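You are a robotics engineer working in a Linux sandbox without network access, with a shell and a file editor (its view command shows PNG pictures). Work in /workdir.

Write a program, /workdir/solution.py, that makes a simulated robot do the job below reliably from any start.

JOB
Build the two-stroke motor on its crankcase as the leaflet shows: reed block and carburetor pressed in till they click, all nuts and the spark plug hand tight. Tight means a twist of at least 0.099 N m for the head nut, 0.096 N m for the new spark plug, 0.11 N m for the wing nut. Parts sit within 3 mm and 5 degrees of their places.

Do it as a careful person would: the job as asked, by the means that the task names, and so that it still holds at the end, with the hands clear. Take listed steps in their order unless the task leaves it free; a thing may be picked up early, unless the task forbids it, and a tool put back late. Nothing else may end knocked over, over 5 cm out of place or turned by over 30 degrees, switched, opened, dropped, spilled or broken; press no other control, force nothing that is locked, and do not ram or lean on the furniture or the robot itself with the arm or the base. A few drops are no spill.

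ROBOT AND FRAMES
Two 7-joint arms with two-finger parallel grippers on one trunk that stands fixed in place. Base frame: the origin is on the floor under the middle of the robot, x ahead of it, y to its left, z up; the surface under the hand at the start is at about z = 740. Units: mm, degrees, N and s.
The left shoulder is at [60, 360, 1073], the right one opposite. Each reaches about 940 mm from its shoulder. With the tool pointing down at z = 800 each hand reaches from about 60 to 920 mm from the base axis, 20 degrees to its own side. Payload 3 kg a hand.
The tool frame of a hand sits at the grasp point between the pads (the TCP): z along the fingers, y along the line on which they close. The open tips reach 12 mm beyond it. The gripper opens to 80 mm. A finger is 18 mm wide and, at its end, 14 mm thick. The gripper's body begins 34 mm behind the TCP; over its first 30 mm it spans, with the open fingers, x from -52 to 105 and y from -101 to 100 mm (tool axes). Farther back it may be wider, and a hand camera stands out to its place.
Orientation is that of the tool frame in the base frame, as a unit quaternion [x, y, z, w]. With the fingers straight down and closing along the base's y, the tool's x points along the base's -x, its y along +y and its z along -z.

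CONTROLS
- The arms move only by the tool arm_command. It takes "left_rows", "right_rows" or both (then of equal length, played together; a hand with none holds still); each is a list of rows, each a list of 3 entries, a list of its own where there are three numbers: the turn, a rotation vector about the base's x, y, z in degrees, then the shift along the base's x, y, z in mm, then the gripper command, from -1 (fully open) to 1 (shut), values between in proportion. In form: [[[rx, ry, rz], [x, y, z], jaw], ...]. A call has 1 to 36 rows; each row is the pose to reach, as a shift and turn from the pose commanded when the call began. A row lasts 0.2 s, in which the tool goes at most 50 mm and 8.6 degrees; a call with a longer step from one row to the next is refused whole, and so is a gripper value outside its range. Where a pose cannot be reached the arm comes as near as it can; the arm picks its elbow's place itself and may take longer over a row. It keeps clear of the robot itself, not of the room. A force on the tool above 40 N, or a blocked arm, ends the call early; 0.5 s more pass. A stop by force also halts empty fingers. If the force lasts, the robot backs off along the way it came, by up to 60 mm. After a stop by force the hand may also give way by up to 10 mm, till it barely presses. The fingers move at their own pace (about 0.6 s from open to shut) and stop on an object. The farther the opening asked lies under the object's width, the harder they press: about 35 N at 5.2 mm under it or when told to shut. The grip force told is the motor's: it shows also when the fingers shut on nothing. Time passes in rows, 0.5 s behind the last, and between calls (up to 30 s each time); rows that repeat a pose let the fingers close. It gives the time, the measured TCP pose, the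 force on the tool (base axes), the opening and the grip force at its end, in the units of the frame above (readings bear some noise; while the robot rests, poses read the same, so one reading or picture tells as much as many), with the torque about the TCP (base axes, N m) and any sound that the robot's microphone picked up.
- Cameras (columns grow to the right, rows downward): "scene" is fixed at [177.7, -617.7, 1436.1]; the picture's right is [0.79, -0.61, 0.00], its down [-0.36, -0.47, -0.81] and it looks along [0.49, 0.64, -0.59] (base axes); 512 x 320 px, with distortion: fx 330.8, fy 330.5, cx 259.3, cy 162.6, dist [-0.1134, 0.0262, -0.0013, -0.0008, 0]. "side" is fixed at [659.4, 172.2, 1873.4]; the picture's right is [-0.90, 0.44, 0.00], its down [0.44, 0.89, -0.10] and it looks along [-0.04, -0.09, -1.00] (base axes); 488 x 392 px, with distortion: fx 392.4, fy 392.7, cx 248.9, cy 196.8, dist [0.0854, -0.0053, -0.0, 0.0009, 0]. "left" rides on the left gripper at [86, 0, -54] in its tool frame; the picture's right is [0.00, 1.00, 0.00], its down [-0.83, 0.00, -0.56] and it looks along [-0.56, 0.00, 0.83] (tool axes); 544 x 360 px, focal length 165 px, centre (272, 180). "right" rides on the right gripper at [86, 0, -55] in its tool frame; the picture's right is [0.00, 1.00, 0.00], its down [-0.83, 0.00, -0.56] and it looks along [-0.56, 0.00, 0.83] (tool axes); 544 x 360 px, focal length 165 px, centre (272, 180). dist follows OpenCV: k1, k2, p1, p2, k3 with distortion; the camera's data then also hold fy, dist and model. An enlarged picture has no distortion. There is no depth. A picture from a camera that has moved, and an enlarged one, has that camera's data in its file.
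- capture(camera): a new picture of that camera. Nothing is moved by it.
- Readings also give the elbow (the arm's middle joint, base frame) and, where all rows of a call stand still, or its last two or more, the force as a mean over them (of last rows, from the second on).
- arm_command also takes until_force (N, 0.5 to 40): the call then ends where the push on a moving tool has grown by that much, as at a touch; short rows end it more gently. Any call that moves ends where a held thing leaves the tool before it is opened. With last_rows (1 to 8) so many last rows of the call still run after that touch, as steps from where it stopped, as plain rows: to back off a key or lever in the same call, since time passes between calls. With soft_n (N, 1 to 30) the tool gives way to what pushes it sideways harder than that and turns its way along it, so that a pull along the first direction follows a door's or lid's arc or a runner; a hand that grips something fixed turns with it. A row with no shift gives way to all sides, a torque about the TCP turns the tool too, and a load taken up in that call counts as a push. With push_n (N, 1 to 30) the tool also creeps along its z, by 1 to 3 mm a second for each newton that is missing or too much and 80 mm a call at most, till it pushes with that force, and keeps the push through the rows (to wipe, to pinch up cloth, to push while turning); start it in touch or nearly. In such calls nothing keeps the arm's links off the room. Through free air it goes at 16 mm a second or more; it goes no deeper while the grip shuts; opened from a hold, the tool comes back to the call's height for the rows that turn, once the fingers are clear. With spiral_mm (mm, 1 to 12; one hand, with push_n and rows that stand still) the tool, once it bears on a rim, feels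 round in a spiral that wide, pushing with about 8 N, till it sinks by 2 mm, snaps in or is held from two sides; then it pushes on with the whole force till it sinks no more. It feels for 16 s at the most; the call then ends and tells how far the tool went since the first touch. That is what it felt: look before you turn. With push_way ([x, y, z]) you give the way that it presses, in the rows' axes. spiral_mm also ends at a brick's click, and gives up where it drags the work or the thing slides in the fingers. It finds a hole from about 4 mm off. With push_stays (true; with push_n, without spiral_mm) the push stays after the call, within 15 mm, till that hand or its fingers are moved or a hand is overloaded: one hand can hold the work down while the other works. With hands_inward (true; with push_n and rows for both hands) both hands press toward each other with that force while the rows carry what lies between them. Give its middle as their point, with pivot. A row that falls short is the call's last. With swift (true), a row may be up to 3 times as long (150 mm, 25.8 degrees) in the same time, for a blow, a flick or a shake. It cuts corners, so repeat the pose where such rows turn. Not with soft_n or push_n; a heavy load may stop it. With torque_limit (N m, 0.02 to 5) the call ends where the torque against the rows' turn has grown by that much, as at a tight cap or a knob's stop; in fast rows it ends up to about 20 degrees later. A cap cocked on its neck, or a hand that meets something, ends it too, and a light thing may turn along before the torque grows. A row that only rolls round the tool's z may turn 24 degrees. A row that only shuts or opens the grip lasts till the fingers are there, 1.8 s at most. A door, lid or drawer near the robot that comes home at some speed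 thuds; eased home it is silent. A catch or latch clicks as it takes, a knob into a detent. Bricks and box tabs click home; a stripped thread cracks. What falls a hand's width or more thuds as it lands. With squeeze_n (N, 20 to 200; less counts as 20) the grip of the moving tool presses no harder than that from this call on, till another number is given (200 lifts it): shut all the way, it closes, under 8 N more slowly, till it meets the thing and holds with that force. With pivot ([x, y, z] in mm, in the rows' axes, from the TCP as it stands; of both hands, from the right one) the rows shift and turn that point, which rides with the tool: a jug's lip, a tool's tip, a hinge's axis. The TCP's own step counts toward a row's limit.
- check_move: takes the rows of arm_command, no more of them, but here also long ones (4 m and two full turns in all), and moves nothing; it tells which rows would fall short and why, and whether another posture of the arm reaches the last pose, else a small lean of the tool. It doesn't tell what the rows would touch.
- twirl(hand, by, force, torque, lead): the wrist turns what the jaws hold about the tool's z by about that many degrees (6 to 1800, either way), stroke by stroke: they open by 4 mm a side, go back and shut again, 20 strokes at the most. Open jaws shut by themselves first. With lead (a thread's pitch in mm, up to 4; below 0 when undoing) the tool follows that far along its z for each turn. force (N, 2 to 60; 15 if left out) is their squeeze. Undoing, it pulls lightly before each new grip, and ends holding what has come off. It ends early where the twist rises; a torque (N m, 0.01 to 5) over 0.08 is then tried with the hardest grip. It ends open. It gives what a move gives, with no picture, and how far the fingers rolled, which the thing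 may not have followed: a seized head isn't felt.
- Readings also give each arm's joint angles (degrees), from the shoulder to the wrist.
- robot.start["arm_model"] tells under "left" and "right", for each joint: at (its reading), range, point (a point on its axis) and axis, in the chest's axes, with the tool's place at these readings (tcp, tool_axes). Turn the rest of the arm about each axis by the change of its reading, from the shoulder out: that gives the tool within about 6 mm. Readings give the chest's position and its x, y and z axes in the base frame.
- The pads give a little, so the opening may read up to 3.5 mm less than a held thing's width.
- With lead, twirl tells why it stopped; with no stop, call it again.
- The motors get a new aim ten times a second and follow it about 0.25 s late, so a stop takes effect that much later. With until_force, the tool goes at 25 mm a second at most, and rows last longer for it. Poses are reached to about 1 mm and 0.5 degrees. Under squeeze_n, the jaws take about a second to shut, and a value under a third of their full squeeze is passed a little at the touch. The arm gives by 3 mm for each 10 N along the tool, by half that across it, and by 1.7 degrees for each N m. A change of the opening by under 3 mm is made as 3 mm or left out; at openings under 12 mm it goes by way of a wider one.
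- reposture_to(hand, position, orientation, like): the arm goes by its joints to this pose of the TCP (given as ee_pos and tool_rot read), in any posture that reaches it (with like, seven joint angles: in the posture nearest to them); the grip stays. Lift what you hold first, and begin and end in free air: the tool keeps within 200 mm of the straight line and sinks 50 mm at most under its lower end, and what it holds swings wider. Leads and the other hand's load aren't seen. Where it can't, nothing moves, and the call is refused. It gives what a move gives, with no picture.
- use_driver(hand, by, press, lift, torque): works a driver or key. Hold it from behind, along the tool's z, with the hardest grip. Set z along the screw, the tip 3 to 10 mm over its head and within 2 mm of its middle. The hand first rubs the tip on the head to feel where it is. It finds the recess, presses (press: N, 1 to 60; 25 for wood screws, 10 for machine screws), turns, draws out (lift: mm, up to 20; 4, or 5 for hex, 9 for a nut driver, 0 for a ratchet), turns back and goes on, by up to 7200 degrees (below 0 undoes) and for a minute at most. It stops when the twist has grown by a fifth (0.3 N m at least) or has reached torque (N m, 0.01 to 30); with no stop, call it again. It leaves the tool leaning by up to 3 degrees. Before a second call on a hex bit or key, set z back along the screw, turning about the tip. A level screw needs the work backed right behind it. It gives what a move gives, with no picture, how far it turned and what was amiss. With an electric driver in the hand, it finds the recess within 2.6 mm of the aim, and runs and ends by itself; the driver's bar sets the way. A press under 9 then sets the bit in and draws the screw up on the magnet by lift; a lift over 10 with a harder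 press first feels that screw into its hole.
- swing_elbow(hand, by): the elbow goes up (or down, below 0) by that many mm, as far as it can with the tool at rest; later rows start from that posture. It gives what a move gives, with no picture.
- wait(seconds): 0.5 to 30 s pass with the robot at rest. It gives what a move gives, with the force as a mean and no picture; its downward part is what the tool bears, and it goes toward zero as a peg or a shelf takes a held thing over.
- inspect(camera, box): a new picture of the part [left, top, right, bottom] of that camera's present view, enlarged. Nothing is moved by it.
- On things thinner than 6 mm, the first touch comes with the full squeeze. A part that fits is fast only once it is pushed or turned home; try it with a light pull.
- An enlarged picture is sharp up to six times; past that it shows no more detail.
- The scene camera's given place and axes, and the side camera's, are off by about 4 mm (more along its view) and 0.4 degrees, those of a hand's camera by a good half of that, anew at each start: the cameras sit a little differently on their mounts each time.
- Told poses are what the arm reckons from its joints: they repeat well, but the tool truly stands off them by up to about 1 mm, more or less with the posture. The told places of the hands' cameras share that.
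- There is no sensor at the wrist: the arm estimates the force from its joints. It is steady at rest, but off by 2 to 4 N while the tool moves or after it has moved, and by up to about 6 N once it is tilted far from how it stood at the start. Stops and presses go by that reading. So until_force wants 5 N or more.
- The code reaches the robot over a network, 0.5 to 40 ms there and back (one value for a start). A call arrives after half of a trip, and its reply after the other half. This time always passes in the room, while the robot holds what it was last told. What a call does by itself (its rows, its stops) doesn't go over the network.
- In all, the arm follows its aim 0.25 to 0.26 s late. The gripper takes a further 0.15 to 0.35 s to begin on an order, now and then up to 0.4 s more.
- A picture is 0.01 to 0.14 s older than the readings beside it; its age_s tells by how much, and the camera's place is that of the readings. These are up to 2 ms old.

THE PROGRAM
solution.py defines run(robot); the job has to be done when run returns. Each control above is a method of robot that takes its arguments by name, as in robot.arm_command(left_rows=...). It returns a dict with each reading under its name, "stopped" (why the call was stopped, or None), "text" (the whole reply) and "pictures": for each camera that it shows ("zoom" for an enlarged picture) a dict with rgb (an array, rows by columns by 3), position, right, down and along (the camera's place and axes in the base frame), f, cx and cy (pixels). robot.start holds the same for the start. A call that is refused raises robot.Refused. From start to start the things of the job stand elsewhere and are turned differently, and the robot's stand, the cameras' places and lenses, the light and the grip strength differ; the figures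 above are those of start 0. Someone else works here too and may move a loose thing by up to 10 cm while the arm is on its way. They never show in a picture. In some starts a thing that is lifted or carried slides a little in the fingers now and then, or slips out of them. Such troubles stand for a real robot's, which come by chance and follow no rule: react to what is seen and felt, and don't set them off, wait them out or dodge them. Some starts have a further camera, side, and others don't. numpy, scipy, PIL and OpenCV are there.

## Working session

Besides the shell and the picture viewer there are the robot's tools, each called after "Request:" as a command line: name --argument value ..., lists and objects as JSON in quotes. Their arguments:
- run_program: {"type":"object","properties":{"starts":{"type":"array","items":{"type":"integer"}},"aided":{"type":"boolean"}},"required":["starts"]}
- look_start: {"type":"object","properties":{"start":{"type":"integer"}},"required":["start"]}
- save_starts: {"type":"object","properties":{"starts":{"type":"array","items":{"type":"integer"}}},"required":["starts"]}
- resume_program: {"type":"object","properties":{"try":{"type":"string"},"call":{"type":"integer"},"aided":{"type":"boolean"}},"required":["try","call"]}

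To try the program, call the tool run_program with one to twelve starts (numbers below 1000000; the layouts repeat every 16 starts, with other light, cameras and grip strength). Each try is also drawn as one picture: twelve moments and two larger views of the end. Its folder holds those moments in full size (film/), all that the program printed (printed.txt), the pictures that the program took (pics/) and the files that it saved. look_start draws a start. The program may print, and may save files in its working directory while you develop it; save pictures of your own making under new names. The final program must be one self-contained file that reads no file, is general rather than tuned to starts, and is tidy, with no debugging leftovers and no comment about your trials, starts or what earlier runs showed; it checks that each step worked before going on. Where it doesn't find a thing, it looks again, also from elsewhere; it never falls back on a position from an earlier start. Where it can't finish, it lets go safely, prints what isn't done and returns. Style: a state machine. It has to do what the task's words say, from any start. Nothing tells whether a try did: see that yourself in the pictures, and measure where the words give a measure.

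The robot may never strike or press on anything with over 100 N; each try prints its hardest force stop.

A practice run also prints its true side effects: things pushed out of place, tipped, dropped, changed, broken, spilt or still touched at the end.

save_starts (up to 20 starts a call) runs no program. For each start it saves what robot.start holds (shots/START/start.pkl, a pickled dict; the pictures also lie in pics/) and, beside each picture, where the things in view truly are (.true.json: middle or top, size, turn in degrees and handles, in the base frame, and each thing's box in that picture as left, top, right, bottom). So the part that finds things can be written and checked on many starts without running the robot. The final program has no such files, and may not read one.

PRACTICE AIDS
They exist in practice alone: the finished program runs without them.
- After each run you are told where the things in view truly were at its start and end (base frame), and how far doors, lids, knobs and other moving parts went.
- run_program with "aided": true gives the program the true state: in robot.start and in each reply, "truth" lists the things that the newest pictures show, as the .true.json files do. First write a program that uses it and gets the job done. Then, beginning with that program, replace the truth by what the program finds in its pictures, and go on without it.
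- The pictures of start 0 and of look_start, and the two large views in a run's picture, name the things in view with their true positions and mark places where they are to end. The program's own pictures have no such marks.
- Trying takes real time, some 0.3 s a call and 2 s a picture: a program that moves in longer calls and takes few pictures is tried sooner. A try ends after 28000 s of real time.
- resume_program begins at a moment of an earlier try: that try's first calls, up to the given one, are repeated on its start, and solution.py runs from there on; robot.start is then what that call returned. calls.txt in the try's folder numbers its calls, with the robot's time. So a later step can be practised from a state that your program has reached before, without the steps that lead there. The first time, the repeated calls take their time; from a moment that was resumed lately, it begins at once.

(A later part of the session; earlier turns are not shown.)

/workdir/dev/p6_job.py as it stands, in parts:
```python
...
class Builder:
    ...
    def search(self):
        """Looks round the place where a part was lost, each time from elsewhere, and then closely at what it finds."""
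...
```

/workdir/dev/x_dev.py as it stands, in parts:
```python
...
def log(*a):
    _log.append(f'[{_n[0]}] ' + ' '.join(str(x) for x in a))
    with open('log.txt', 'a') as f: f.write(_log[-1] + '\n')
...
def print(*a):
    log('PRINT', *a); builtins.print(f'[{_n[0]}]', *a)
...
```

```bash
cd /workdir; cat /tmp/t50.py; python /tmp/t50.py; grep -n "DISH\|COVER\|FILTER\|WING" dev/p3b_parts.py dev/p3_shapes.py | cut -c1-240
```

```text
import glob,re
for r in sorted(glob.glob('runs/0[3-9]*_*')):
    try: L=open(r+'/log.txt').read().split('\n')
    except: continue
    i=[k for k,l in enumerate(L) if 'RUN_DOWN' in l]
    if not i: continue
    L2=L[i[0]:]
    t=[float(re.search(r'turned by (\S+)',l).group(1)) for l in L2 if 'turned by' in l]
    tw=[(re.search(r'rolled: (\S+)',l).group(1).split('.')[0]+('T' if 'rose to' in l else 'o' if 'come off' in l else '')) for l in L2 if 'twirl' in l and 'rolled' in l]
    v=[l for l in L[:i[0]] if 'NOTE verify' in l]
    w=[l for l in L2 if 'NOTE wing nut' in l]
    fd=[l for l in L[:i[0]] if 'first down' in l]
    print(r[5:],round(sum(t)),' '.join(tw),'| first',w[0].split('nut')[1] if w else '', '| last',w[-1].split('nut')[1] if w else '', fd[-1].split('to')[1] if fd else '')
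035_start0 0 55 55 10o 29o 38o 55 10o 28o 55 1o 55 16T | first  [-0.45  0.14  5.02] -90.28 0.56 | last  [-0.3  -0.53  0.17] -42.66 0.55  8.32 False
036_start1 0  | first  [-1.03 -0.    5.04] -89.96 0.53 | last  [-1.03 -0.    5.04] -89.96 0.53  9.11 False
036_start10 0 55 55 55o 55o 55 55 55 55 55 55 20 55 55 55 55 55 55 55 55 55 55 55 55 55 20 55 38 55 55 55 | first  [-0.11  0.04  4.99] 89.61 0.5 | last  [-0.    0.39  0.84] 86.46 0.45  7.13 False
036_start11 0  | first  [-0.18 -0.04  5.18] 89.19 0.45 | last  [-0.18 -0.04  5.18] 89.19 0.45  8.44 False
036_start2 0 55 55 34o 55 38 55 16o 29o 38 55 38o 55 55 55 55 55 55 55 55 55 55 55 55 55 38 19 55 55 55 55 | first  [-0.92 -0.08  4.94] 90.38 0.51 | last  [-0.77  0.38  0.69] -37.83 0.54  8.59 False
036_start3 0 55 38o 55 55 25T | first  [-0.73 -0.14  4.85] 91.49 0.54 | last  [-0.09 -0.56  0.12] -35.0 0.53  8.15 False
036_start8 0 55 55 55 55o 2T | first  [-0.82  0.1   5.06] 90.16 0.54 | last  [-1.04 -0.57 -0.06] -51.55 0.59  8.22 False
039_start0 2247 1T | first  [-0.63  0.16  5.09] -90.19 0.54 | last  [ 0.16 -0.1   0.2 ] 2.71 0.55  8.22 False
043_start13 2214 24o 24 24 24 2T | first  [-0.53  0.27  5.07] -90.34 0.52 | last  [-0.43 -0.5  -0.22] -58.24 0.55  7.21 False
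043_start4 2216 24 24 24 24 2T | first  [-1.11 -0.18  5.24] -84.81 0.49 | last  [-0.44 -0.76 -0.04] -55.46 0.45  8.24 False
043_start5 2202 24 24 24 24 24 24o 24 24 24 24 24 24 24 24 24 24 24 24 24 24 24 24 24 24o 24 24 24 24 24o 24 24 24 24 24 24 24o 24 24 24 24 24 24 24o 24 24 24 24 24 24 24 24 24 24 24 24 24 24 24 24 24 24o 24 24 24 24 24 24 24 24 24 24 24 24 24 24 24 24 24 24 24 24 24 24 24 24 24 24 24 24 24 24 24 24 24 24 24 24 24 24 24 24 24 24 24 24 24 24 24 24 24 24 24 24 24 24 24 24 24 24 24o 24 24 24 24 24 24 24 24 24 24 24 24 24 24 24 24 24 24 24 24 24 24 24 24 24 24 24 24 24 24 24 24 24 24 24 24 24 24 24 24 24 24 24 24 24 24 24 24 24 24 24 24 24 24 24 24 24 24 24 24 24 24 24 24 24 24 24 24 24 24 24 24 24 24 24 24 24 24 24 24 24 24 24 24o 24 24 | first  [-0.67 -0.07  4.98] 90.38 0.56 | last  [-0.65 -0.44 -0.25] -81.91 0.49  8.13 False
043_start6 2202 24 24o 24o 24 1T | first  [-0.66 -0.08  5.12] -89.6 0.55 | last  [-0.7  -0.27 -0.16] -54.85 0.53  8.35 False
046_start103 2207 24o 24o 24 13o 2T 1T | first  [-0.43 -0.39  5.11] -89.33 0.5 | last  [-0.77 -0.73 -0.03] -69.37 0.47  7.35 False
046_start104 2212 24 24 24o 24 2T 2T | first  [-0.55  0.51  5.21] -88.03 0.48 | last  [-0.58  0.11  0.01] -64.94 0.49  8.13 False
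046_start105 2207 24o 24 24 24 1T 2T | first  [-0.45 -0.16  5.19] -88.36 0.5 | last  [-0.37 -0.44 -0.09] -62.35 0.49  7.84 False
046_start107 2216 24 24 24 14T 1T | first  [-0.9  -0.26  5.19] -86.47 0.49 | last  [-0.51 -0.54 -0.12] -56.23 0.5  7.94 False
046_start108 2223 24 24o 13o 24 2T 1T | first  [-0.87 -0.49  5.21] -82.52 0.42 | last  [-0.36 -0.54 -0.13] -62.23 0.51  7.18 False
046_start96 2206 13o 24 24 14T 1T | first  [-0.5  -0.38  4.97] 89.49 0.56 | last  [-0.76 -0.14 -0.08] -61.37 0.52  8.2 False
046_start97 2206 24 24 24 24 1T 2T | first  [-0.24 -0.16  5.1 ] -81.33 0.5 | last  [-0.09 -0.13 -0.11] -59.68 0.42  8.21 False
046_start99 2207 24 24 24 24o 2T 1T | first  [-0.53  0.09  5.08] -88.09 0.52 | last  [-0.02 -0.33 -0.09] -62.11 0.55  7.2 False
055_start112 2206 24 24 24 24 1T 2T | first  [-0.72 -0.22  5.09] -87.97 0.49 | last  [-1.42 -0.03  0.05] -62.79 0.47  8.39 False
055_start116 2204 24o 24 24 13o 1o 2T 1T | first  [-0.76  0.3   5.16] 78.06 0.51 | last  [-0.17 -0.04  0.14] -63.17 0.51  8.65 False
055_start117 2216 24 24 24 14T 1T | first  [-0.62  0.    5.11] -88.49 0.55 | last  [-0.59  0.15 -0.05] -63.08 0.43  8.55 False
055_start118 2224 24o 24 24o 13o 1o 2T 1T | first  [ 0.18 -0.07  5.11] 91.94 0.54 | last  [-0.21 -0.46 -0.17] -71.77 0.51  7.14 False
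055_start121 2207 24 24 1o 24 24o 1T 1T | first  [-0.44  0.42  5.22] 81.33 0.45 | last  [-0.4   0.09 -0.2 ] -68.23 0.46  8.73 False
055_start124 2207 24 24 24 1T 1T | first  [-0.38 -0.07  5.23] -93.64 0.4 | last  [-0.35 -0.36  0.01] -64.34 0.46  8.77 False
058_start200 2207 24 24 24 24 1T 2T | first  [-0.36  0.28  5.  ] -88.58 0.52 | last  [-0.5   0.03  0.14] -63.54 0.52  8.23 False
058_start201 2220 24 24 24 14T 1T | first  [-0.42 -0.57  5.13] -89.63 0.53 | last  [-0.27 -0.71  0.01] -63.17 0.5  8.43 False
058_start202 2206 24 24o 24 24 14T 1T | first  [-0.55  0.22  4.91] -84.73 0.53 | last  [-0.95 -0.26 -0.14] -67.32 0.46  7.71 False
058_start203 2209 0T 1T | first  [-0.2  -0.25  5.08] -89.81 0.48 | last  [ 0.4  -0.65  0.35] 38.17 0.47  7.82 False
058_start204 2209 2T 1T | first  [-0.25 -0.19  5.09] -89.18 0.45 | last  [-0.22  0.07  0.49] 40.3 0.44  8.65 False
058_start205 2207 24o 24 24 24 2T 1T | first  [-0.25  0.52  5.17] -84.78 0.46 | last  [-0.31 -0.24  0.06] -64.59 0.48  9.12 False
058_start206 2210 1T 1T | first  [0.02 0.33 5.1 ] -86.06 0.57 | last  [-0.22  0.77  0.59] 42.48 0.43  8.77 False
058_start207 2209 0T 0T | first  [-0.59 -0.15  5.18] 87.08 0.45 | last  [-0.3  -0.33  0.21] 37.18 0.51  5.8 False
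061_start203 2564 0T 2T -24 24 24 24 14T 1T | first  [-0.24 -0.68  0.99] -30.34 0.49 | last  [-0.25 -0.38  0.23] -68.97 0.46 
dev/p3b_parts.py:109:FILTER_DISH = Kind("filter dish", DISH, 0, Tint(19, 3), (Grip(56, (2.8,), ALL_ROUND, pitch=30),), 43, (0, 0))
dev/p3b_parts.py:110:PLEATED_FILTER = Kind("pleated filter", FILTER, 0, Tint(18, 27.3, (0.3, 1.5), (0.2, 1.2)),
dev/p3b_parts.py:112:FILTER_COVER = Kind("filter cover", COVER, 0, Tint(18, 9.7, (0.3, 1.8), (-0.3, 0.3)),
dev/p3b_parts.py:114:WING = Kind("wing nut", WING_NUT, 0, Tint(4.7, 9),
dev/p3b_parts.py:143:    (FILTER_DISH, (*PORT, 63)),
dev/p3b_parts.py:144:    (PLEATED_FILTER, (*PORT, 66)),
dev/p3b_parts.py:145:    (FILTER_COVER, (*PORT, 88)),
dev/p3b_parts.py:146:    (WING, (*PORT, 97)),
dev/p3_shapes.py:120:DISH = Shape(
dev/p3_shapes.py:123:FILTER = Shape(
dev/p3_shapes.py:126:COVER = Shape(
dev/p3_shapes.py:129:WING_NUT = Shape(
```

```bash
cd /workdir; sed -n 312,428p dev/p6_job.py
```

```text
        for pose in poses:
            self.travel(hand, pose)
            views.append(hand.look(middle + square(half, half) * 1.2, 4 if half > 100 else None))
            views[-1].blockers += self.motor_solids(hand) + LEAFLET.placed(self.fixtures[LEAFLET])
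        ground = self.terrain(hand, [thing for thing in self.loose if thing.kind.shape.radius > 20], LEAFLET)
        seen = strays_seen(views, (middle[:2] - half, middle[:2] + half), self.bench(hand), part, ground)
        known = [thing for thing in self.loose if thing.kind.part.tint.red == part.tint.red]
        known += [Thing(thing.kind, engine @ thing.pose) for thing in self.fitted if thing.kind is part]
        known += [Thing(HEAD_NUT, engine @ frame((*bolt, 0))) for bolt in BOLTS if part.shape.radius < 10]
        return sorted(((score, thing) for score, thing in seen if all(apart(thing, other) for other in known)),
                      key=lambda find: -find[0])

    def search(self):
        """Looks round the place where a part was lost, each time from elsewhere, and then closely at what it finds."""
        part = self.missing()[0]
        for roll in SEARCH_ROLLS:
            place = self.lost[part] + (0, SEARCH_OFFSETS[self.searches % len(SEARCH_OFFSETS)], 0)
            place[1] = np.clip(place[1], -520, 520)
            hand = self.nearer_hand(place)
            over = place + (*SURVEY_SHIFTS[self.searches % len(SURVEY_SHIFTS)], 260)
            finds = self.strays(hand, part, [hand.leaning(over, 0, roll)], place, 120 if self.searches < 2 else 240)
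            self.searches += 1
            for find in sort_out(finds, [part] * 3):
                middle = find.pose[:3, 3]
                hand = self.nearer_hand(middle)
                poses = [hand.leaning(middle + 110 * UP, 0, roll) for roll in sorted(SEARCH_ROLLS)]
                close = self.strays(hand, part, poses, middle, find.kind.shape.radius + 12)
                note("stray", desc(find.pose), [(round(score, 2), desc(thing.pose), kname(thing.kind)) for score, thing in close[:3]])
                if close and close[0][0] > close[0][1].kind.clear:
                    self.loose.append(replace(close[0][1], seen_closely=True))
                    self.searches = 0
                    return self.choose
        raise Setback(f"the {part.name} isn't in sight")

    def tip_over(self):
        """Pushes a part that stands on its edge over onto its base, with the fingertips."""
        thing = next(thing for thing in self.loose if not thing.kind.grips)
        way = -(thing.pose @ inverse(thing.kind.righting))[:3, 2] * (1, 1, 0)
        place = apply(thing.pose, (thing.kind.shape.hull[:, 2].max() + TIP - 10) * UP) - 38 * way
        hand, start = self.easiest([(hand, hand.leaning(place, lean, roll))
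                                    for hand in self.hands for lean in (0, 15, 30) for roll in SEARCH_ROLLS], 0)
        self.travel(hand, shifted(start, 50 * UP))
        hand.set_gap(0)
        self.lose(thing, place + 80 * way)
        surely(hand.move(start, pace=5, until_force=8))
        hand.move(shifted(start, 58 * way), pace=4, until_force=15)
        surely(hand.move(shifted(hand.aim, 50 * UP)))
        return self.choose

    # The states: fetching a part

    def choose(self):
        """Plans the present step, or first a move of a part to a handier place."""
        self.plan, self.torque_stops, self.thread_left = None, 0, WING_TRAVEL
        if len(self.fitted) == len(STEPS):
            return self.finish
        if self.missing():
            return self.search
        things = [thing for thing in self.loose if thing.kind.part is self.step[0]]
        if not things:
            raise Setback("not found")
        if not things[0].kind.grips:
            return self.tip_over
        direct = (plan for thing in things for plan in self.to_seat(thing, self.terrain(self.hands[0], self.others(thing))))
        self.plan = self.relay(self.soon_hemmed_in()) or self.cheapest(direct) or self.relay(things)
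        if self.plan is None:
            self.lose(things[0], things[0].pose[:3, 3])
            raise Setback("no hand can get at it")
        return self.approach

    def to_seat(self, thing, terrain):
        part = thing.kind.part
        rise = part.entry - THREAD_LEAD if part.finish == "screw" else 0.0
        yaws = np.arange(0, 360, part.shape.period if part.shape.period > 60 else 15) + CARB_LEAD * (part is CARB)
        for hand in self.hands:
            yield from plans_for(hand, thing, terrain, part, shifted(self.seat(hand), rise * UP), yaws, part.release, False)

    def to_spot(self, thing, terrain, becomes, spot, yaws=ALL_ROUND):
        spot = shifted(spot, -becomes.foot * UP)
        for hand in self.hands:
            for plan in plans_for(hand, thing, terrain, becomes, spot, yaws, (0, 10), True):
                yield replace(plan, spot=spot)

    def cheapest(self, plans):
        return min(plans, key=lambda plan: plan.cost + 60 * sum(map(plan.resembles, self.failed_plans)), default=None)

    def soon_hemmed_in(self):
        """The later parts that no hand could take any more once the present one is on the motor."""
        hand, kind = self.hands[0], self.step[0]
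        terrain = self.terrain(hand, [Thing(kind, self.seat(hand))])
        return [thing for thing in self.loose if thing.kind.part is not kind and thing.kind.rest != RACK_HEIGHT and thing.kind.grips
                and not any(can_take(hand, thing, terrain) for hand in self.hands)]

    def relay(self, things):
        """A plan to set one of the things down on a bare place of the bench that both hands reach easily: upright if
        it can be, or else lying so that it can be taken on from there."""
        hand = self.hands[0]
        engine, bench = self.engine[hand], self.bench(hand)
        places = [np.array([engine[0, 3] - back, y, bench]) for back in range(110, 201, 15) for y in range(-400, 401, 20)]
        places.sort(key=lambda place: max(norm((place - hand.shoulder)[:2]) for hand in self.hands))
        for thing in things:
            terrain, kind, part = self.terrain(hand, self.others(thing)), thing.kind, thing.kind.part
            patch = square(8, kind.shape.radius + 35) + UP
            bare = [place for place in places if terrain.headroom(place + patch)[-1] > 0
                    and all(apart(Thing(kind, frame(place)), other) for other in self.others(thing))]
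            for place in bare[:24:4]:
                spot = frame(place, yaw_of(engine))
                plan = self.cheapest(self.to_spot(thing, terrain, part, spot)) if part.stands else None
                if plan is None and kind.upright:
                    laid = {yaw: Thing(kind, turned(spot, yaw)) for yaw in range(0, 360, 30)}
                    onward = {yaw: self.cheapest(self.to_seat(there, terrain))
                              or part.stands and self.cheapest(self.to_spot(there, terrain, part, spot)) for yaw, there in laid.items()}
                    plans = self.to_spot(thing, terrain, kind, spot, [yaw for yaw in laid if onward[yaw]])
                    plan = self.cheapest(replace(plan, cost=plan.cost + onward[plan.yaw].cost) for plan in plans)
                if plan:
                    return plan
        return None
```

```bash
cd /workdir; cat > /tmp/t60.py <<'E'
import glob,re,sys
for r in sorted(glob.glob('runs/05[58]_*')+glob.glob('runs/046_*')):
    try: L=open(r+'/log.txt').read().split('\n')
    except: continue
    if not any('RUN_DOWN' in l for l in L): continue
    out=[]
    for part in ('small carb','filter dish','pleated filter','filter cover','wing nut'):
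        i=[k for k,l in enumerate(L) if re.search(r'INSERT \w* ?'+part.split()[-1][:4],l) and part.split()[-1][:4] in l and 'INSERT' in l]
        if not i: out.append('?'); continue
        seg=L[i[-1]:]
        d=next((l for l in seg if 'NOTE down to' in l),'')
        v=next((l for l in seg if 'NOTE verify' in l),'')
        j=seg.index(d) if d else 0
        st=[l for l in seg[:j] if 'arm_c' in l][-1] if d else ''
        m=re.search(r'F \[(.*?)\]',st)
        out.append(d.split('down to')[-1].replace(' of ','/')+('S' if 'stopped' in st else ' ')+' '+re.sub(r'\s+',' ',v.split('verify')[-1].split(']')[0])+']')
    print(r[5:],'|'.join(out))
E
python /tmp/t60.py; sed -n 100,150p dev/p3b_parts.py; sed -n 112,135p dev/p3_shapes.py
```

```text
046_start103  1.35/0.0   [0.13 0.06 0.43]| -0.12/0.0   [-0.2 0.07 0.19]| -1.0/0.0   [-0.05 0.36 -1.38]| -1.0/0.0   [-0.05 0.36 -1.38]| 7.15/6.33   [ 0.16 -0. 4.42]
046_start104  1.06/0.0   [0.09 0.08 0.16]| -0.36/0.0   [-0.24 -0.37 -0.19]| -0.7/0.0   [ 0.12 -0.3 -0.34]| -0.7/0.0   [ 0.12 -0.3 -0.34]| 8.13/7.61   [ 0.16 -0. 4.52]
046_start105  0.04/0.0   [-0.11 -0.02 0.43]| -0.28/0.0   [-0.22 0.03 -0.62]| -0.95/0.0   [-0.03 -0.45 -1.35]| -0.95/0.0   [-0.03 -0.45 -1.35]| 7.84/7.66   [-0.04 0.05 4.74]
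046_start107  1.17/0.0   [0.22 0.11 0.4 ]| -0.26/0.0   [0.05 0.22 0.04]| -0.91/0.0   [ 0.1 0.01 -0.67]| -0.91/0.0   [ 0.1 0.01 -0.67]| 7.94/7.81   [-0.1 0.04 4.17]
046_start108  1.47/0.0   [ 0.02 0.05 -0.22]| -0.06/0.0   [0.23 0. 0.26]| -0.82/0.0   [ 0.04 -0.44 -0.84]| -0.82/0.0   [ 0.04 -0.44 -0.84]| 7.18/7.38   [0.12 0.01 4.21]
046_start96  0.75/0.0   [ 0.13 0.12 -0.17]| -0.34/0.0   [ 0.17 0.05 -0.03]| -0.92/0.0   [ 0.06 -0.27 -0.67]| -0.92/0.0   [ 0.06 -0.27 -0.67]| 8.2/7.59   [0.11 0. 4.57]
046_start97  0.16/0.0   [-0.14 0.26 -0.23]| -0.07/0.0   [0.13 0.11 0.19]| -0.46/0.0   [ 0.09 -0.35 -0.23]| -0.46/0.0   [ 0.09 -0.35 -0.23]| 8.21/7.51   [-0.06 -0.04 5.29]
046_start99  1.51/0.0   [-0.06 0.14 0.49]| 0.04/0.0   [ 0.31 -0.19 0.26]| -0.71/0.0   [ 0.05 0.22 -0.42]| -0.71/0.0   [ 0.05 0.22 -0.42]| 7.2/7.2   [-0.05 -0. 4.62]
055_start112  1.32/0.0   [ 0.21 0.06 -0.1 ]| -0.18/0.0   [-0.14 0.26 0.48]| -1.21/0.0   [-0.05 -0.43 -0.99]| -1.21/0.0   [-0.05 -0.43 -0.99]| 8.19/6.89   [ 0.04 -0. 3.97]
055_start116  1.29/0.0   [-0.09 0.03 0.24]| -0.31/0.0   [-0.15 0.29 -0.03]| -0.52/0.0   [-0.01 0.15 -0.71]| -0.52/0.0   [-0.01 0.15 -0.71]| 8.45/7.48   [-0.04 -0.06 4.61]
055_start117  0.57/0.0   [-0.01 -0.02 0.84]| 0.34/0.0   [0.09 0.27 0.47]| -0.88/0.0   [-0.16 -0.5 -0.81]| -0.88/0.0   [-0.16 -0.5 -0.81]| 8.55/7.75   [-0.05 -0.06 4.49]
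055_start118  0.68/0.0   [0.06 0.07 0.36]| 0.02/0.0   [-0.21 0.15 -0.03]| -0.52/0.0   [-0.05 -0.55 -1.1 ]| -0.52/0.0   [-0.05 -0.55 -1.1 ]| 7.14/7.45   [ 0.04 -0. 4.88]
055_start121  1.36/0.0   [-0.03 0.13 -0.04]| -0.47/0.0   [ 0.35 -0.18 -0.26]| -0.7/0.0   [-0.09 -0.32 -1.28]| -0.7/0.0   [-0.09 -0.32 -1.28]| 6.03/7.51   [-0.03 -0.01 6.18]
055_start124  1.78/0.0   [-0.02 0.11 0.36]| -0.05/0.0   [ 0.15 0.02 -0.05]| -0.79/0.0   [-0.06 -0.37 -0.99]| -0.79/0.0   [-0.06 -0.37 -0.99]| 8.57/6.92   [ 0.1 -0. 4.6]
058_start200  1.4/0.0   [0.07 0.13 0.05]| -0.13/0.0   [-0.21 -0.14 -0.5 ]| -1.15/0.0   [-0.04 -0.19 -0.79]| -1.15/0.0   [-0.04 -0.19 -0.79]| 8.23/7.54   [-0.09 0. 4.23]
058_start201  0.74/0.0   [-0. 0.13 -0.52]| -0.23/0.0   [0.2 0.05 0.09]| -1.13/0.0   [-0.18 -0.14 -1.45]| -1.13/0.0   [-0.18 -0.14 -1.45]| 7.23/7.12   [0.2 0.01 4.8 ]
058_start202  1.08/0.0   [0.01 0.08 0.21]| -0.26/0.0   [-0.14 0.18 -0.39]| -1.35/0.0   [ 0.04 -0.21 -0.82]| -1.35/0.0   [ 0.04 -0.21 -0.82]| 7.71/7.34   [0. 0. 4.33]
058_start203  1.22/0.0   [ 0.06 -0.07 0.3 ]| -0.13/0.0   [-0.24 0.25 -0.48]| -0.44/0.0   [-0.02 0.22 -0.54]| -0.44/0.0   [-0.02 0.22 -0.54]| 7.82/7.56   [-0.02 0.04 5.07]
058_start204  1.77/0.0   [0.01 0.09 0.26]| -0.16/0.0   [ 0.11 -0.04 -0.36]| -0.94/0.0   [-0.15 0.17 -1.15]| -0.94/0.0   [-0.15 0.17 -1.15]| 5.55/7.23S  [ 0.05 -0. 4.44]
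058_start205  1.45/0.0   [-0.05 0.12 0.21]| -1.27/0.0   [ 0.24 -0.28 -0.64]| -0.57/0.0   [-0.11 -0.22 -0.85]| -0.57/0.0   [-0.11 -0.22 -0.85]| 8.82/7.78   [-0.12 -0. 4.58]
058_start206  1.36/0.0   [-0.07 -0.16 0.06]| 0.01/0.0   [-0.19 0.33 -0.12]| -0.77/0.0   [-0.09 -0.05 -1.3 ]| -0.77/0.0   [-0.09 -0.05 -1.3 ]| 8.17/7.12   [-0.03 -0.01 4.89]
058_start207  1.23/0.0   [ 0.06 -0.09 -0.07]| -0.32/0.0   [ 0.05 0.13 -0.11]| -0.69/0.0   [ 0.07 -0.27 -0.6 ]| -0.69/0.0   [ 0.07 -0.27 -0.6 ]| 5.8/6.15   [ 0.03 -0. 3.97]
HEAD_NUT = Kind("head nut", NUT, 0, Tint(5, 12),
                (Grip(13, (2,), BY_FLATS, room=6), Grip(13, (2,), BY_FLATS, pitch=45, room=4, makeshift=True)), 9, (0, 0), "screw")
SPARK_PLUG = Kind("spark plug", PLUG, RACK_HEIGHT, Tint(1, 55),
                  (Grip(10.9, (26.5,), ALL_ROUND, pitch=50),), 10, (0, 0), "screw", 0.45, stands=False)
REED_BLOCK = Kind("reed block", REED, RACK_HEIGHT, Tint(12.8, 21),
                  (Grip(30.8, (10.5,), ALL_ROUND, pitch=50, room=6, squeeze=20, give=16, held_shape=FLANGE),),
                  20, (0, 0), "press")
CARB = Kind("carburetor", CARBURETOR, RACK_HEIGHT, Tint(12, 42),
            (Grip(4.6, (44,), ALL_ROUND, pitch=50),), 10, (0, 0), "press", 0.45)
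FILTER_DISH = Kind("filter dish", DISH, 0, Tint(19, 3), (Grip(56, (2.8,), ALL_ROUND, pitch=30),), 43, (0, 0))
PLEATED_FILTER = Kind("pleated filter", FILTER, 0, Tint(18, 27.3, (0.3, 1.5), (0.2, 1.2)),
                      (Grip(47, (12,), ALL_ROUND, pitch=25, squeeze=20),), 40, (0, 0))
FILTER_COVER = Kind("filter cover", COVER, 0, Tint(18, 9.7, (0.3, 1.8), (-0.3, 0.3)),
                    (Grip(56, (2.4,), ALL_ROUND, pitch=25),), 12, (0, 0))
WING = Kind("wing nut", WING_NUT, 0, Tint(4.7, 9),
            (Grip(31, (5,), BY_ENDS, room=6), Grip(31, (2,), BY_ENDS, pitch=45, room=4, makeshift=True)), 9, (7, 7), "spin", 0.38)

FALLEN = [
    HEAD_NUT.fallen(frame((-6, 0, 6.5), pitch=90) @ frame(yaw=30), NUT_SIDE,
                    Grip(14.6, (1.5,), BY_SIDES, pitch=50, places=(5, 2), room=5, makeshift=True), lean=15),
    SPARK_PLUG.fallen(frame((-20, 0, 8), pitch=90), PLUG_SIDE,
                      Grip(10.4, (2.5,), BY_SIDES, pitch=50, places=(20,), room=6, blind=True)),
    *(REED_BLOCK.fallen(frame((0, 0, height), pitch=tilt) @ frame(yaw=side), REED_SIDE,
                        Grip(30.8, (14.5,), BY_SIDES, pitch=50, places=(place,), room=6, squeeze=20, give=16, blind=True))
      for height, tilt, side, place in ((15, 55, 90, 20.6), (18.9, 66, 0, 22.8))),
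    *(CARB.fallen(frame((-30, 0, 14.8), pitch=90) @ frame(yaw=side), CARBURETOR_SIDE,
                  Grip(4.6, (5,), BY_SIDES, pitch=55, places=(30,), room=6, blind=True)) for side in (-90, 90)),
    CYLINDER_HEAD.fallen(frame((0, 12, 29), roll=90), HEAD_SIDE),
]

CROSSWISE = [STUDS[index] for index in (3, 0, 1, 2)]

# Each step: the part, and its seat in the crankcase's frame.
STEPS = [
    (BASE_GASKET, (0, 0, 0)),
    (BARREL, (0, 0, 1.5)),
    (HEAD_GASKET, (0, 0, 53.5)),
    (CYLINDER_HEAD, (0, 0, 55)),
    *((HEAD_WASHER, (*stud, 79)) for stud in CROSSWISE),
    *((HEAD_NUT, (*stud, 83)) for stud in CROSSWISE),
    (SPARK_PLUG, (0, 0, 83)),
    (REED_BLOCK, (*PORT, 0)),
    (CARB, (*PORT, 21)),
    (FILTER_DISH, (*PORT, 63)),
    (PLEATED_FILTER, (*PORT, 66)),
    (FILTER_COVER, (*PORT, 88)),
    (WING, (*PORT, 97)),
]
    [FLANGE.edges, ring(14.8, 21, count=30), ring(11.5, 21), far(ring(10.2, 19.5)), near(ring(15.5, 16.3)), near(ring(15.5, 11))],
    FLANGE.solids, 180, 1.8)
CARBURETOR = Shape(
    [rod(2.27, 46, 70, count=6), rod(2.4, 74, 83, count=3), ring(14, 42, count=28), ring(10, 42), ring(4.8, 42, count=12),
     rod(14, 2, 40), near(ring(14, 0)), ring(14.8, 29.7, (26, 0), 28), near(ring(14.8, 22.8, (26, 0))),
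     near(ring(13.7, 6.9, (26, 0)))],
    [disc(10, -10, 0), disc(14, 0, 42), disc(2.3, 42, 85), disc(14.8, 22.8, 29.7, (26, 0)), disc(13.7, 6, 23, (26, 0)),
     Solid(5, 2.5, 0, 23.5, 28.5, (45, 0)), Solid(3.5, 5, 0, 12, 35, (-17.5, 0))], 360, 2.0)
DISH = Shape(
    [far(ring(28, 10.7, count=48)), near(ring(27.9, 0, count=48)), near(ring(25, 10.7, count=24))],
    [disc(27.9, 0, 10.7)], 0, 2.0)
FILTER = Shape(
    [far(ring(23.5, 27.3, count=44)), ring(12.9, 27.3, count=28), near(ring(23.45, 0.3, count=44))],
    [disc(23.4, 0, 27.3)], 0, 2.0)
COVER = Shape(
    [far(ring(27.9, 8.8, count=48)), near(ring(27.9, 0, count=48)), near(ring(3.5, 9.7, count=14)), far(ring(2.9, 9.1, count=14))],
    [disc(27.9, 0, 9.2)], 0, 2.0)
WING_NUT = Shape(
    [far(ring(6.0, 8.9, count=30)), near(ring(5.8, 9, count=24)), near(ring(6.1, 0, count=14)),
     near(ring(3.4, 9, count=28)), far(ring(2.9, 8.5, count=28)), wing_edges()],
    [disc(5.7, 0, 8.2), *(Solid(4.5, 1.1, 0, 7, 15.5, (side * 10, 0)) for side in (-1, 1))], 180, 1.1, 0.6)

# The edges that parts show when they lie on their sides.
HEAD_SIDE = [rectangle(39, 29, 7, 0, count=10), rectangle(39, 29, 7, 9, count=10), ring(5, 0, count=10),
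```

```bash
cd /workdir; cat > /tmp/t61.py <<'E'
import glob,re,sys
import numpy as np
for r in sorted(glob.glob('runs/058_*')+glob.glob('runs/055_*')):
    try: L=open(r+'/log.txt').read().split('\n')
    except: continue
    i=[k for k,l in enumerate(L) if 'RUN_DOWN' in l]
    if not i: continue
    tot=0; out=[]; last=None; ff=0
    for l in L[i[0]:]:
        if 'TIGHTEN' in l: break
        m=re.search(r'gap (\S+) (\S+)',l)
        if m and 'arm_c' in l: ff=max(ff,float(m.group(2)))
        if 'NOTE wing nut' in l: last=[float(x) for x in re.search(r'nut \[(.*?)\]',l).group(1).split()]
        if 'turned by' in l:
            tot+=float(re.search(r'turned by (\S+)',l).group(1)); out.append('%5.2f/%2d'%(last[2]+tot/450-5,ff)); ff=0
    print(r[5:],' '.join(out))
E
python /tmp/t61.py; for r in 203 200; do echo; grep -n "INSERT wing" -A42 runs/058_start$r/log.txt | cut -c1-200 | head -60; done
```

```text
055_start112  0.14/ 0  0.16/ 0  0.20/ 0  0.11/ 0  0.23/ 0  0.05/ 1  0.21/ 0  0.11/ 0  0.11/ 0  0.14/ 0  0.06/ 0  0.26/ 0  0.21/ 3
055_start116  0.25/ 0  0.13/ 0  0.25/ 0  0.20/ 0  0.29/ 0  0.31/ 0  0.26/ 0  0.23/ 0  0.26/ 1  0.23/ 1  0.25/ 1  0.32/ 1 -0.01/ 3
055_start117  0.12/ 1  0.25/ 0  0.23/ 1  0.22/ 0  0.11/ 1  0.23/ 1  0.10/ 1  0.14/ 0  0.15/ 1  0.09/ 1  0.22/ 0  0.14/ 0  0.25/ 0
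055_start118  0.22/ 1  0.19/ 1  0.18/ 0  0.13/ 0  0.10/ 1  0.23/ 0  0.42/ 0  0.10/ 0  0.24/ 1  0.28/ 0  0.23/ 1  0.21/ 0  0.15/ 0
055_start121 -0.07/ 1  0.12/ 1  0.19/ 0  0.27/ 0  0.22/ 1  0.23/ 1  0.10/ 0 -0.02/ 1  0.19/ 1  0.25/ 1  0.15/ 1  0.20/ 0  0.13/ 4
055_start124  0.14/ 0  0.30/ 0  0.11/ 1  0.15/ 1  0.10/ 0  0.33/ 0  0.19/ 1  0.19/ 1  0.16/ 0  0.09/ 0  0.15/ 1  0.15/ 0  0.23/ 2
058_start200  0.21/ 0  0.20/ 1  0.23/ 0  0.11/ 1  0.22/ 1  0.20/ 0  0.17/ 1  0.29/ 1  0.22/ 0  0.22/ 1  0.16/ 0  0.18/ 1  0.12/ 2
058_start201  0.09/ 1 -0.00/ 0  0.16/ 1  0.08/ 0  0.26/ 1  0.25/ 1  0.29/ 1  0.15/ 0  0.13/ 1  0.23/ 1  0.03/ 1  0.11/ 1  0.25/ 0
058_start202  0.14/ 1  0.16/ 1  0.18/ 0  0.31/ 1 -0.00/ 1  0.13/ 0  0.21/ 1  0.04/ 1  0.04/ 0  0.18/ 0  0.08/ 1  0.11/ 1  0.29/ 3
058_start203  0.17/ 0  0.14/ 0  0.15/ 1  0.07/ 0  0.02/ 0  0.03/ 0  0.19/ 1  0.10/ 0  0.08/ 0  0.09/ 0  0.04/ 0 -0.01/ 0  0.14/ 9
058_start204  0.16/ 1  0.17/ 1  0.07/ 0  0.21/ 1  0.22/ 0  0.26/ 0  0.36/ 0  0.36/ 0  0.14/ 0  0.03/ 0  0.20/ 0  0.11/ 1  0.09/10
058_start205  0.20/ 0  0.17/ 1  0.06/ 0  0.12/ 0  0.27/ 0  0.20/ 1  0.43/ 1  0.24/ 0  0.29/ 0  0.03/ 0  0.21/ 0  0.13/ 1  0.24/ 3
058_start206  0.12/ 0 -0.01/ 0 -0.01/ 1 -0.01/ 1  0.10/ 0  0.09/ 1  0.08/ 1  0.15/ 0  0.10/ 1  0.06/ 1  0.05/ 0  0.09/ 0  0.18/ 9
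058_start207  0.29/ 0  0.21/ 0  0.04/ 0  0.12/ 1  0.31/ 1  0.28/ 0  0.32/ 0  0.25/ 0  0.26/ 0  0.26/ 1  0.23/ 0  0.18/ 1  0.25/ 0

800:[500] INSERT wing nut 18
801-[501]   fit 142 register ? (734.44,80.61,818.95) y-89.9 t0.0 moved [-0.19  0.   -0.03  0.   -0.   -0.08] [0.65]
802-[502]     arm_c r 3  [735.3, -21.4, 949.3] F [-0.1, -1.0, 0.0] M [0.04, 0.17, -0.06] gap 29.9 35.8 t 1522.9 q [24, 4, -3] 
803-[503]   fit 143 study_hold WING_NUT (734.29,-21.51,932.52) y89.9 t0.2 moved [-0.09 -0.03  0.07 -0.12  0.01 -0.1 ] [0.46]
804-[503]   NOTE held [ 0.37  0.23 16.44] slid [ 0.09 -0.03 -0.07] [0.12 0.01 0.1 ] 0.46
805-[504]     arm_c r 2  [735.4, -21.3, 944.1] F [0.8, -1.3, 0.8] M [0.18, 0.23, -0.08] gap 29.9 35.9 t 1523.9 q [24, 4, -3] 
806-[505]     arm_c r 6 {'until_force': 6} [735.4, -21.4, 940.2] F [0.3, -0.5, 2.5] M [0.09, 0.19, -0.03] gap 29.9 35.8 t 1525.7 q [24, 4, -3] 
807-[505]   NOTE first down to 7.82 False
808-[505]   NOTE down to 7.82 of 7.56
809-[505] RELEASE wing nut 18
810-[506]     arm_c r 1  [735.4, -21.4, 940.2] F [0.5, -0.4, 2.3] M [0.08, 0.18, -0.03] gap 42.8 0.1 t 1526.8 q [24, 4, -3] 
811-[507]     arm_c r 4  [735.3, -21.7, 977.0] F [-0.9, -0.7, -0.6] M [0.03, 0.1, -0.11] gap 42.8 0.0 t 1528.1 q [24, 4, -3] 
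812-[507] VERIFY wing nut 18
813-[508]     arm_c r 1  [735.3, -21.7, 977.0] F [-1.0, -0.6, -0.6] M [0.02, 0.09, -0.1] gap 79.9 0.1 t 1529.2 q [24, 4, -3] 
814-[509]   fit 144 seen_on_guide WING_NUT (734.55,-21.41,921.02) y90.0 t0.3 moved [-0.04 -0.02  5.07  0.23  0.28 88.02] [0.49]
815-[509]   NOTE verify [-0.02  0.04  5.07] [-0.03  0.33 -0.07] 0.49
816-[509] TRUTH
817-[509] RUN_DOWN wing nut 18
818-[510]     arm_c r 3  [734.9, -21.3, 955.3] F [0.3, -1.2, 0.7] M [0.3, 0.19, -0.11] gap 79.9 0.1 t 1530.7 q [24, 4, -3] 
819-[511]     arm_c r 1 {'squeeze_n': 200} [735.0, -21.3, 954.8] F [-0.7, -0.9, -0.8] M [0.21, 0.08, -0.04] gap 9.7 0.0 t 1531.8 q [24, 4, -3] 
820-[512]   fit 145 wing_nut WING_NUT (734.40,-21.64,921.03) y-89.8 t0.0 moved [-0.2  -0.25  0.08 -0.   -0.   -2.24] [0.48]
821-[512]   NOTE wing nut [-0.2  -0.25  5.08] -89.81 0.48
822-[513]     arm_c r 12  [734.8, -21.2, 954.5] F [1.1, -0.7, -0.4] M [0.11, 0.27, -0.06] gap 9.7 0.0 t 1534.8 q [14, 19, -14] 
823-[514]     arm_c r 1  [734.7, -21.1, 954.3] F [1.1, -1.1, -0.4] M [0.19, 0.32, -0.12] gap 9.7 0.0 t 1535.5 q [15, 18, -14] 
824-[515]     arm_c r 4 {'until_force': 6} [734.5, -21.2, 944.4] F [0.6, 0.8, 0.7] M [-0.1, 0.22, -0.06] gap 9.7 0.1 t 1536.8 q [15, 18, -14] 
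825-[516]     arm_c r 15  [734.7, -21.5, 944.3] F [-0.7, 0.4, 0.6] M [-0.02, 0.01, -0.01] gap 8.3 0.8 t 1540.3 q [28, -1, 1] 
826-[517]     arm_c r 2  [734.4, -21.7, 955.7] F [0.0, -1.2, 0.2] M [0.12, 0.22, 0.0] gap 7.9 0.1 t 1541.2 q [28, -1, 1] 
827-[518]   fit 146 wing_nut WING_NUT (734.88,-21.31,920.89) y-13.7 t0.0 moved [-0.22  0.08  0.17  0.   -0.    0.87] [0.43]
828-[518]   NOTE wing nut [0.28 0.08 4.94] -13.73 0.43
829-[518]   NOTE turned by 103.92 lag -3.39
830-[519]     arm_c r 22  [733.9, -20.5, 954.9] F [-0.1, -0.1, -0.8] M [0.11, 0.04, -0.09] gap 7.9 0.0 t 1546.3 q [10, 26, -20] 
831-[520]     arm_c r 3  [734.5, -21.4, 954.6] F [0.5, 0.0, 0.4] M [-0.05, 0.11, -0.08] gap 7.9 0.1 t 1547.4 q [8, 30, -24] 
832-[521]     arm_c r 1  [734.7, -21.7, 954.4] F [-0.2, -1.3, -0.3] M [0.16, 0.15, 0.02] gap 7.9 0.1 t 1548.1 q [8, 30, -23] 
833-[522]     arm_c r 4 {'until_force': 6} [734.8, -21.3, 943.9] F [-0.6, -1.1, 1.9] M [0.1, 0.03, -0.01] gap 7.9 0.1 t 1549.4 q [8, 29, -24] 
834-[523]     arm_c r 22  [734.8, -21.3, 943.9] F [0.0, -0.8, 1.1] M [0.06, 0.09, 0.09] gap 8.3 0.8 t 1554.3 q [26, 2, -1] 
835-[524]     arm_c r 3  [735.0, -21.4, 944.0] F [-0.2, 0.1, 0.7] M [-0.1, 0.09, 0.0] gap 8.3 0.8 t 1555.4 q [28, -2, 2] 
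836-[525]     arm_c r 2  [735.1, -21.5, 955.9] F [-0.3, -0.5, 0.1] M [0.07, 0.03, -0.1] gap 7.9 0.1 t 1556.3 q [28, -2, 2] 
837-[526]   fit 147 wing_nut WING_NUT (734.57,-21.26,920.46) y-14.0 t0.0 moved [-0.02  0.13  0.13 -0.    0.    0.59] [0.44]
838-[526]   NOTE wing nut [-0.02  0.13  4.51] -14.0 0.44
839-[526]   NOTE turned by 180.28 lag -3.66
840-[527]     arm_c r 22  [734.4, -21.3, 955.0] F [0.0, 0.2, 1.2] M [0.03, 0.1, -0.11] gap 7.9 0.1 t 1561.4 q [10, 25, -20] 
841-[528]     arm_c r 3  [734.5, -21.5, 954.6] F [0.0, 0.8, 0.6] M [-0.13, 0.13, -0.04] gap 7.9 0.1 t 1562.5 q [8, 29, -23] 
842-[529]     arm_c r 1  [734.5, -21.5, 954.5] F [0.2, 1.0, 0.8] M [-0.14, 0.17, -0.02] gap 7.9 0.1 t 1563.2 q [8, 29, -22] 

774:[492] INSERT wing nut 18
775-[493]   fit 146 register ? (735.60,79.85,819.93) y-90.2 t0.0 moved [ 0.05  0.09 -0.    0.    0.    0.  ] [0.66]
776-[494]     arm_c r 3  [736.6, -22.4, 950.7] F [-0.7, 0.5, 1.1] M [-0.18, 0.07, 0.25] gap 29.9 27.8 t 1452.9 q [23, 5, -4] 
777-[495]   fit 147 study_hold WING_NUT (735.56,-22.11,934.19) y-90.4 t0.2 moved [-0.05 -0.02  0.02 -0.04  0.15 -0.16] [0.51]
778-[495]   NOTE held [ 0.47  0.42 16.46] slid [ 0.06 -0.02 -0.01] [0.04 0.15 0.16] 0.51
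779-[496]     arm_c r 2  [736.1, -22.2, 945.4] F [-0.6, 0.3, 1.1] M [-0.13, 0.03, 0.22] gap 29.9 28.7 t 1454.1 q [23, 5, -4] 
780-[497]     arm_c r 6 {'until_force': 6} [736.3, -22.2, 941.6] F [-0.7, -1.0, 2.6] M [-0.12, -0.03, 0.25] gap 29.9 27.7 t 1455.9 q [23, 5, -4] 
781-[497]   NOTE first down to 8.23 False
782-[497]   NOTE down to 8.23 of 7.54
783-[497] RELEASE wing nut 18
784-[498]     arm_c r 1  [736.3, -22.4, 940.4] F [0.6, -0.1, -0.1] M [-0.07, 0.03, 0.22] gap 42.9 0.1 t 1456.8 q [23, 6, -4] 
785-[499]     arm_c r 4  [736.3, -22.7, 976.9] F [-0.4, -0.4, 0.3] M [-0.22, 0.07, 0.23] gap 42.9 0.0 t 1458.1 q [23, 6, -4] 
786-[499] VERIFY wing nut 18
787-[500]     arm_c r 1  [736.3, -22.7, 977.0] F [-0.3, -0.4, 0.4] M [-0.22, 0.07, 0.23] gap 79.8 0.0 t 1459.2 q [23, 6, -4] 
788-[501]   fit 148 seen_on_guide WING_NUT (735.31,-22.07,921.15) y180.0 t0.4 moved [ 0.    0.09  4.23 -0.38 -0.03 -1.76] [0.37]
789-[501]   NOTE verify [-0.09  0.    4.23] [ -0.27  -0.32 -89.85] 0.37
790-[501] TRUTH
791-[501] RUN_DOWN wing nut 18
792-[502]     arm_c r 3  [734.9, -21.9, 955.6] F [-1.0, 1.4, -0.8] M [-0.34, -0.01, 0.22] gap 79.8 0.0 t 1461.0 q [23, 6, -4] 
793-[503]     arm_c r 1 {'squeeze_n': 200} [735.0, -22.1, 955.7] F [-1.0, 1.3, -0.4] M [-0.35, -0.01, 0.21] gap 9.6 0.0 t 1462.3 q [23, 6, -4] 
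794-[504]   fit 149 wing_nut WING_NUT (734.95,-21.88,921.92) y-88.6 t0.0 moved [ 0.14 -0.22  0.   -0.   -0.   -1.01] [0.52]
795-[504]   NOTE wing nut [-0.36  0.28  5.  ] -88.58 0.52
796-[505]     arm_c r 12  [735.3, -22.6, 955.5] F [-1.2, 0.9, -0.3] M [-0.33, 0.04, 0.13] gap 9.6 0.1 t 1465.4 q [14, 20, -16] 
797-[506]     arm_c r 1  [735.3, -22.2, 955.2] F [-1.9, 1.0, 0.5] M [-0.35, -0.03, 0.14] gap 9.6 0.1 t 1466.1 q [14, 20, -16] 
798-[507]     arm_c r 4 {'until_force': 6} [735.4, -22.3, 945.4] F [-1.3, 1.3, 0.2] M [-0.32, -0.19, 0.25] gap 9.6 0.1 t 1467.4 q [14, 20, -16] 
799-[508]     arm_c r 15  [735.2, -22.5, 944.9] F [-1.9, -0.9, 0.4] M [0.0, -0.2, 0.18] gap 8.3 0.6 t 1470.9 q [27, 0, 0] 
800-[509]     arm_c r 2  [735.4, -22.4, 956.7] F [-2.9, 0.8, 0.5] M [-0.24, -0.22, 0.2] gap 8.2 0.1 t 1471.9 q [27, 0, 0] 
801-[510]   fit 150 wing_nut WING_NUT (734.32,-21.54,921.90) y-13.0 t0.0 moved [ 0.02  0.12  0.2  -0.    0.   -0.84] [0.48]
802-[510]   NOTE wing nut [-0.98  0.62  4.98] -13.0 0.48
803-[510]   NOTE turned by 104.42 lag -2.58
804-[511]     arm_c r 21  [735.1, -21.6, 955.8] F [-0.2, 0.4, 0.2] M [-0.32, -0.01, 0.12] gap 8.2 0.1 t 1476.8 q [10, 26, -21] 
805-[512]     arm_c r 4  [735.5, -21.9, 955.6] F [-1.1, 1.1, -0.4] M [-0.21, -0.03, 0.25] gap 8.2 0.0 t 1478.1 q [7, 31, -24] 
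806-[513]     arm_c r 1  [735.4, -21.7, 955.4] F [-1.6, 1.1, 0.1] M [-0.16, -0.09, 0.16] gap 8.2 0.1 t 1478.8 q [7, 30, -24] 
807-[514]     arm_c r 4 {'until_force': 6} [735.5, -22.0, 945.6] F [-1.5, 0.0, 0.7] M [-0.15, -0.03, 0.12] gap 8.2 0.1 t 1480.1 q [7, 30, -24] 
808-[515]     arm_c r 21  [735.1, -22.2, 944.9] F [-2.1, 0.0, 0.9] M [-0.15, -0.24, 0.24] gap 8.3 1.0 t 1484.8 q [24, 4, -3] 
809-[516]     arm_c r 4  [735.1, -22.2, 944.8] F [-2.2, 1.1, 0.0] M [-0.3, -0.17, 0.25] gap 8.3 1.1 t 1486.2 q [28, -2, 1] 
810-[517]     arm_c r 2  [735.5, -22.1, 956.8] F [-1.3, 1.0, 0.2] M [-0.19, -0.13, 0.12] gap 8.2 0.1 t 1487.1 q [28, -2, 1] 
811-[518]   fit 151 wing_nut WING_NUT (734.19,-21.26,921.49) y-13.4 t0.0 moved [-0.11 -0.1   0.2  -0.   -0.   -1.21] [0.42]
812-[518]   NOTE wing nut [-1.11  0.9   4.57] -13.37 0.42
813-[518]   NOTE turned by 180.37 lag -2.95
814-[519]     arm_c r 21  [735.6, -22.1, 955.4] F [-1.7, -0.6, 0.6] M [-0.14, -0.16, 0.2] gap 8.2 0.1 t 1492.0 q [11, 25, -20] 
815-[520]     arm_c r 4  [735.5, -21.9, 955.5] F [0.7, 1.9, 1.1] M [-0.46, 0.22, 0.29] gap 8.2 0.0 t 1493.3 q [8, 30, -23] 
816-[521]     arm_c r 1  [735.6, -22.3, 955.2] F [1.1, 1.2, 1.5] M [-0.4, 0.31, 0.28] gap 8.2 0.1 t 1494.0 q [8, 29, -23] 
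```

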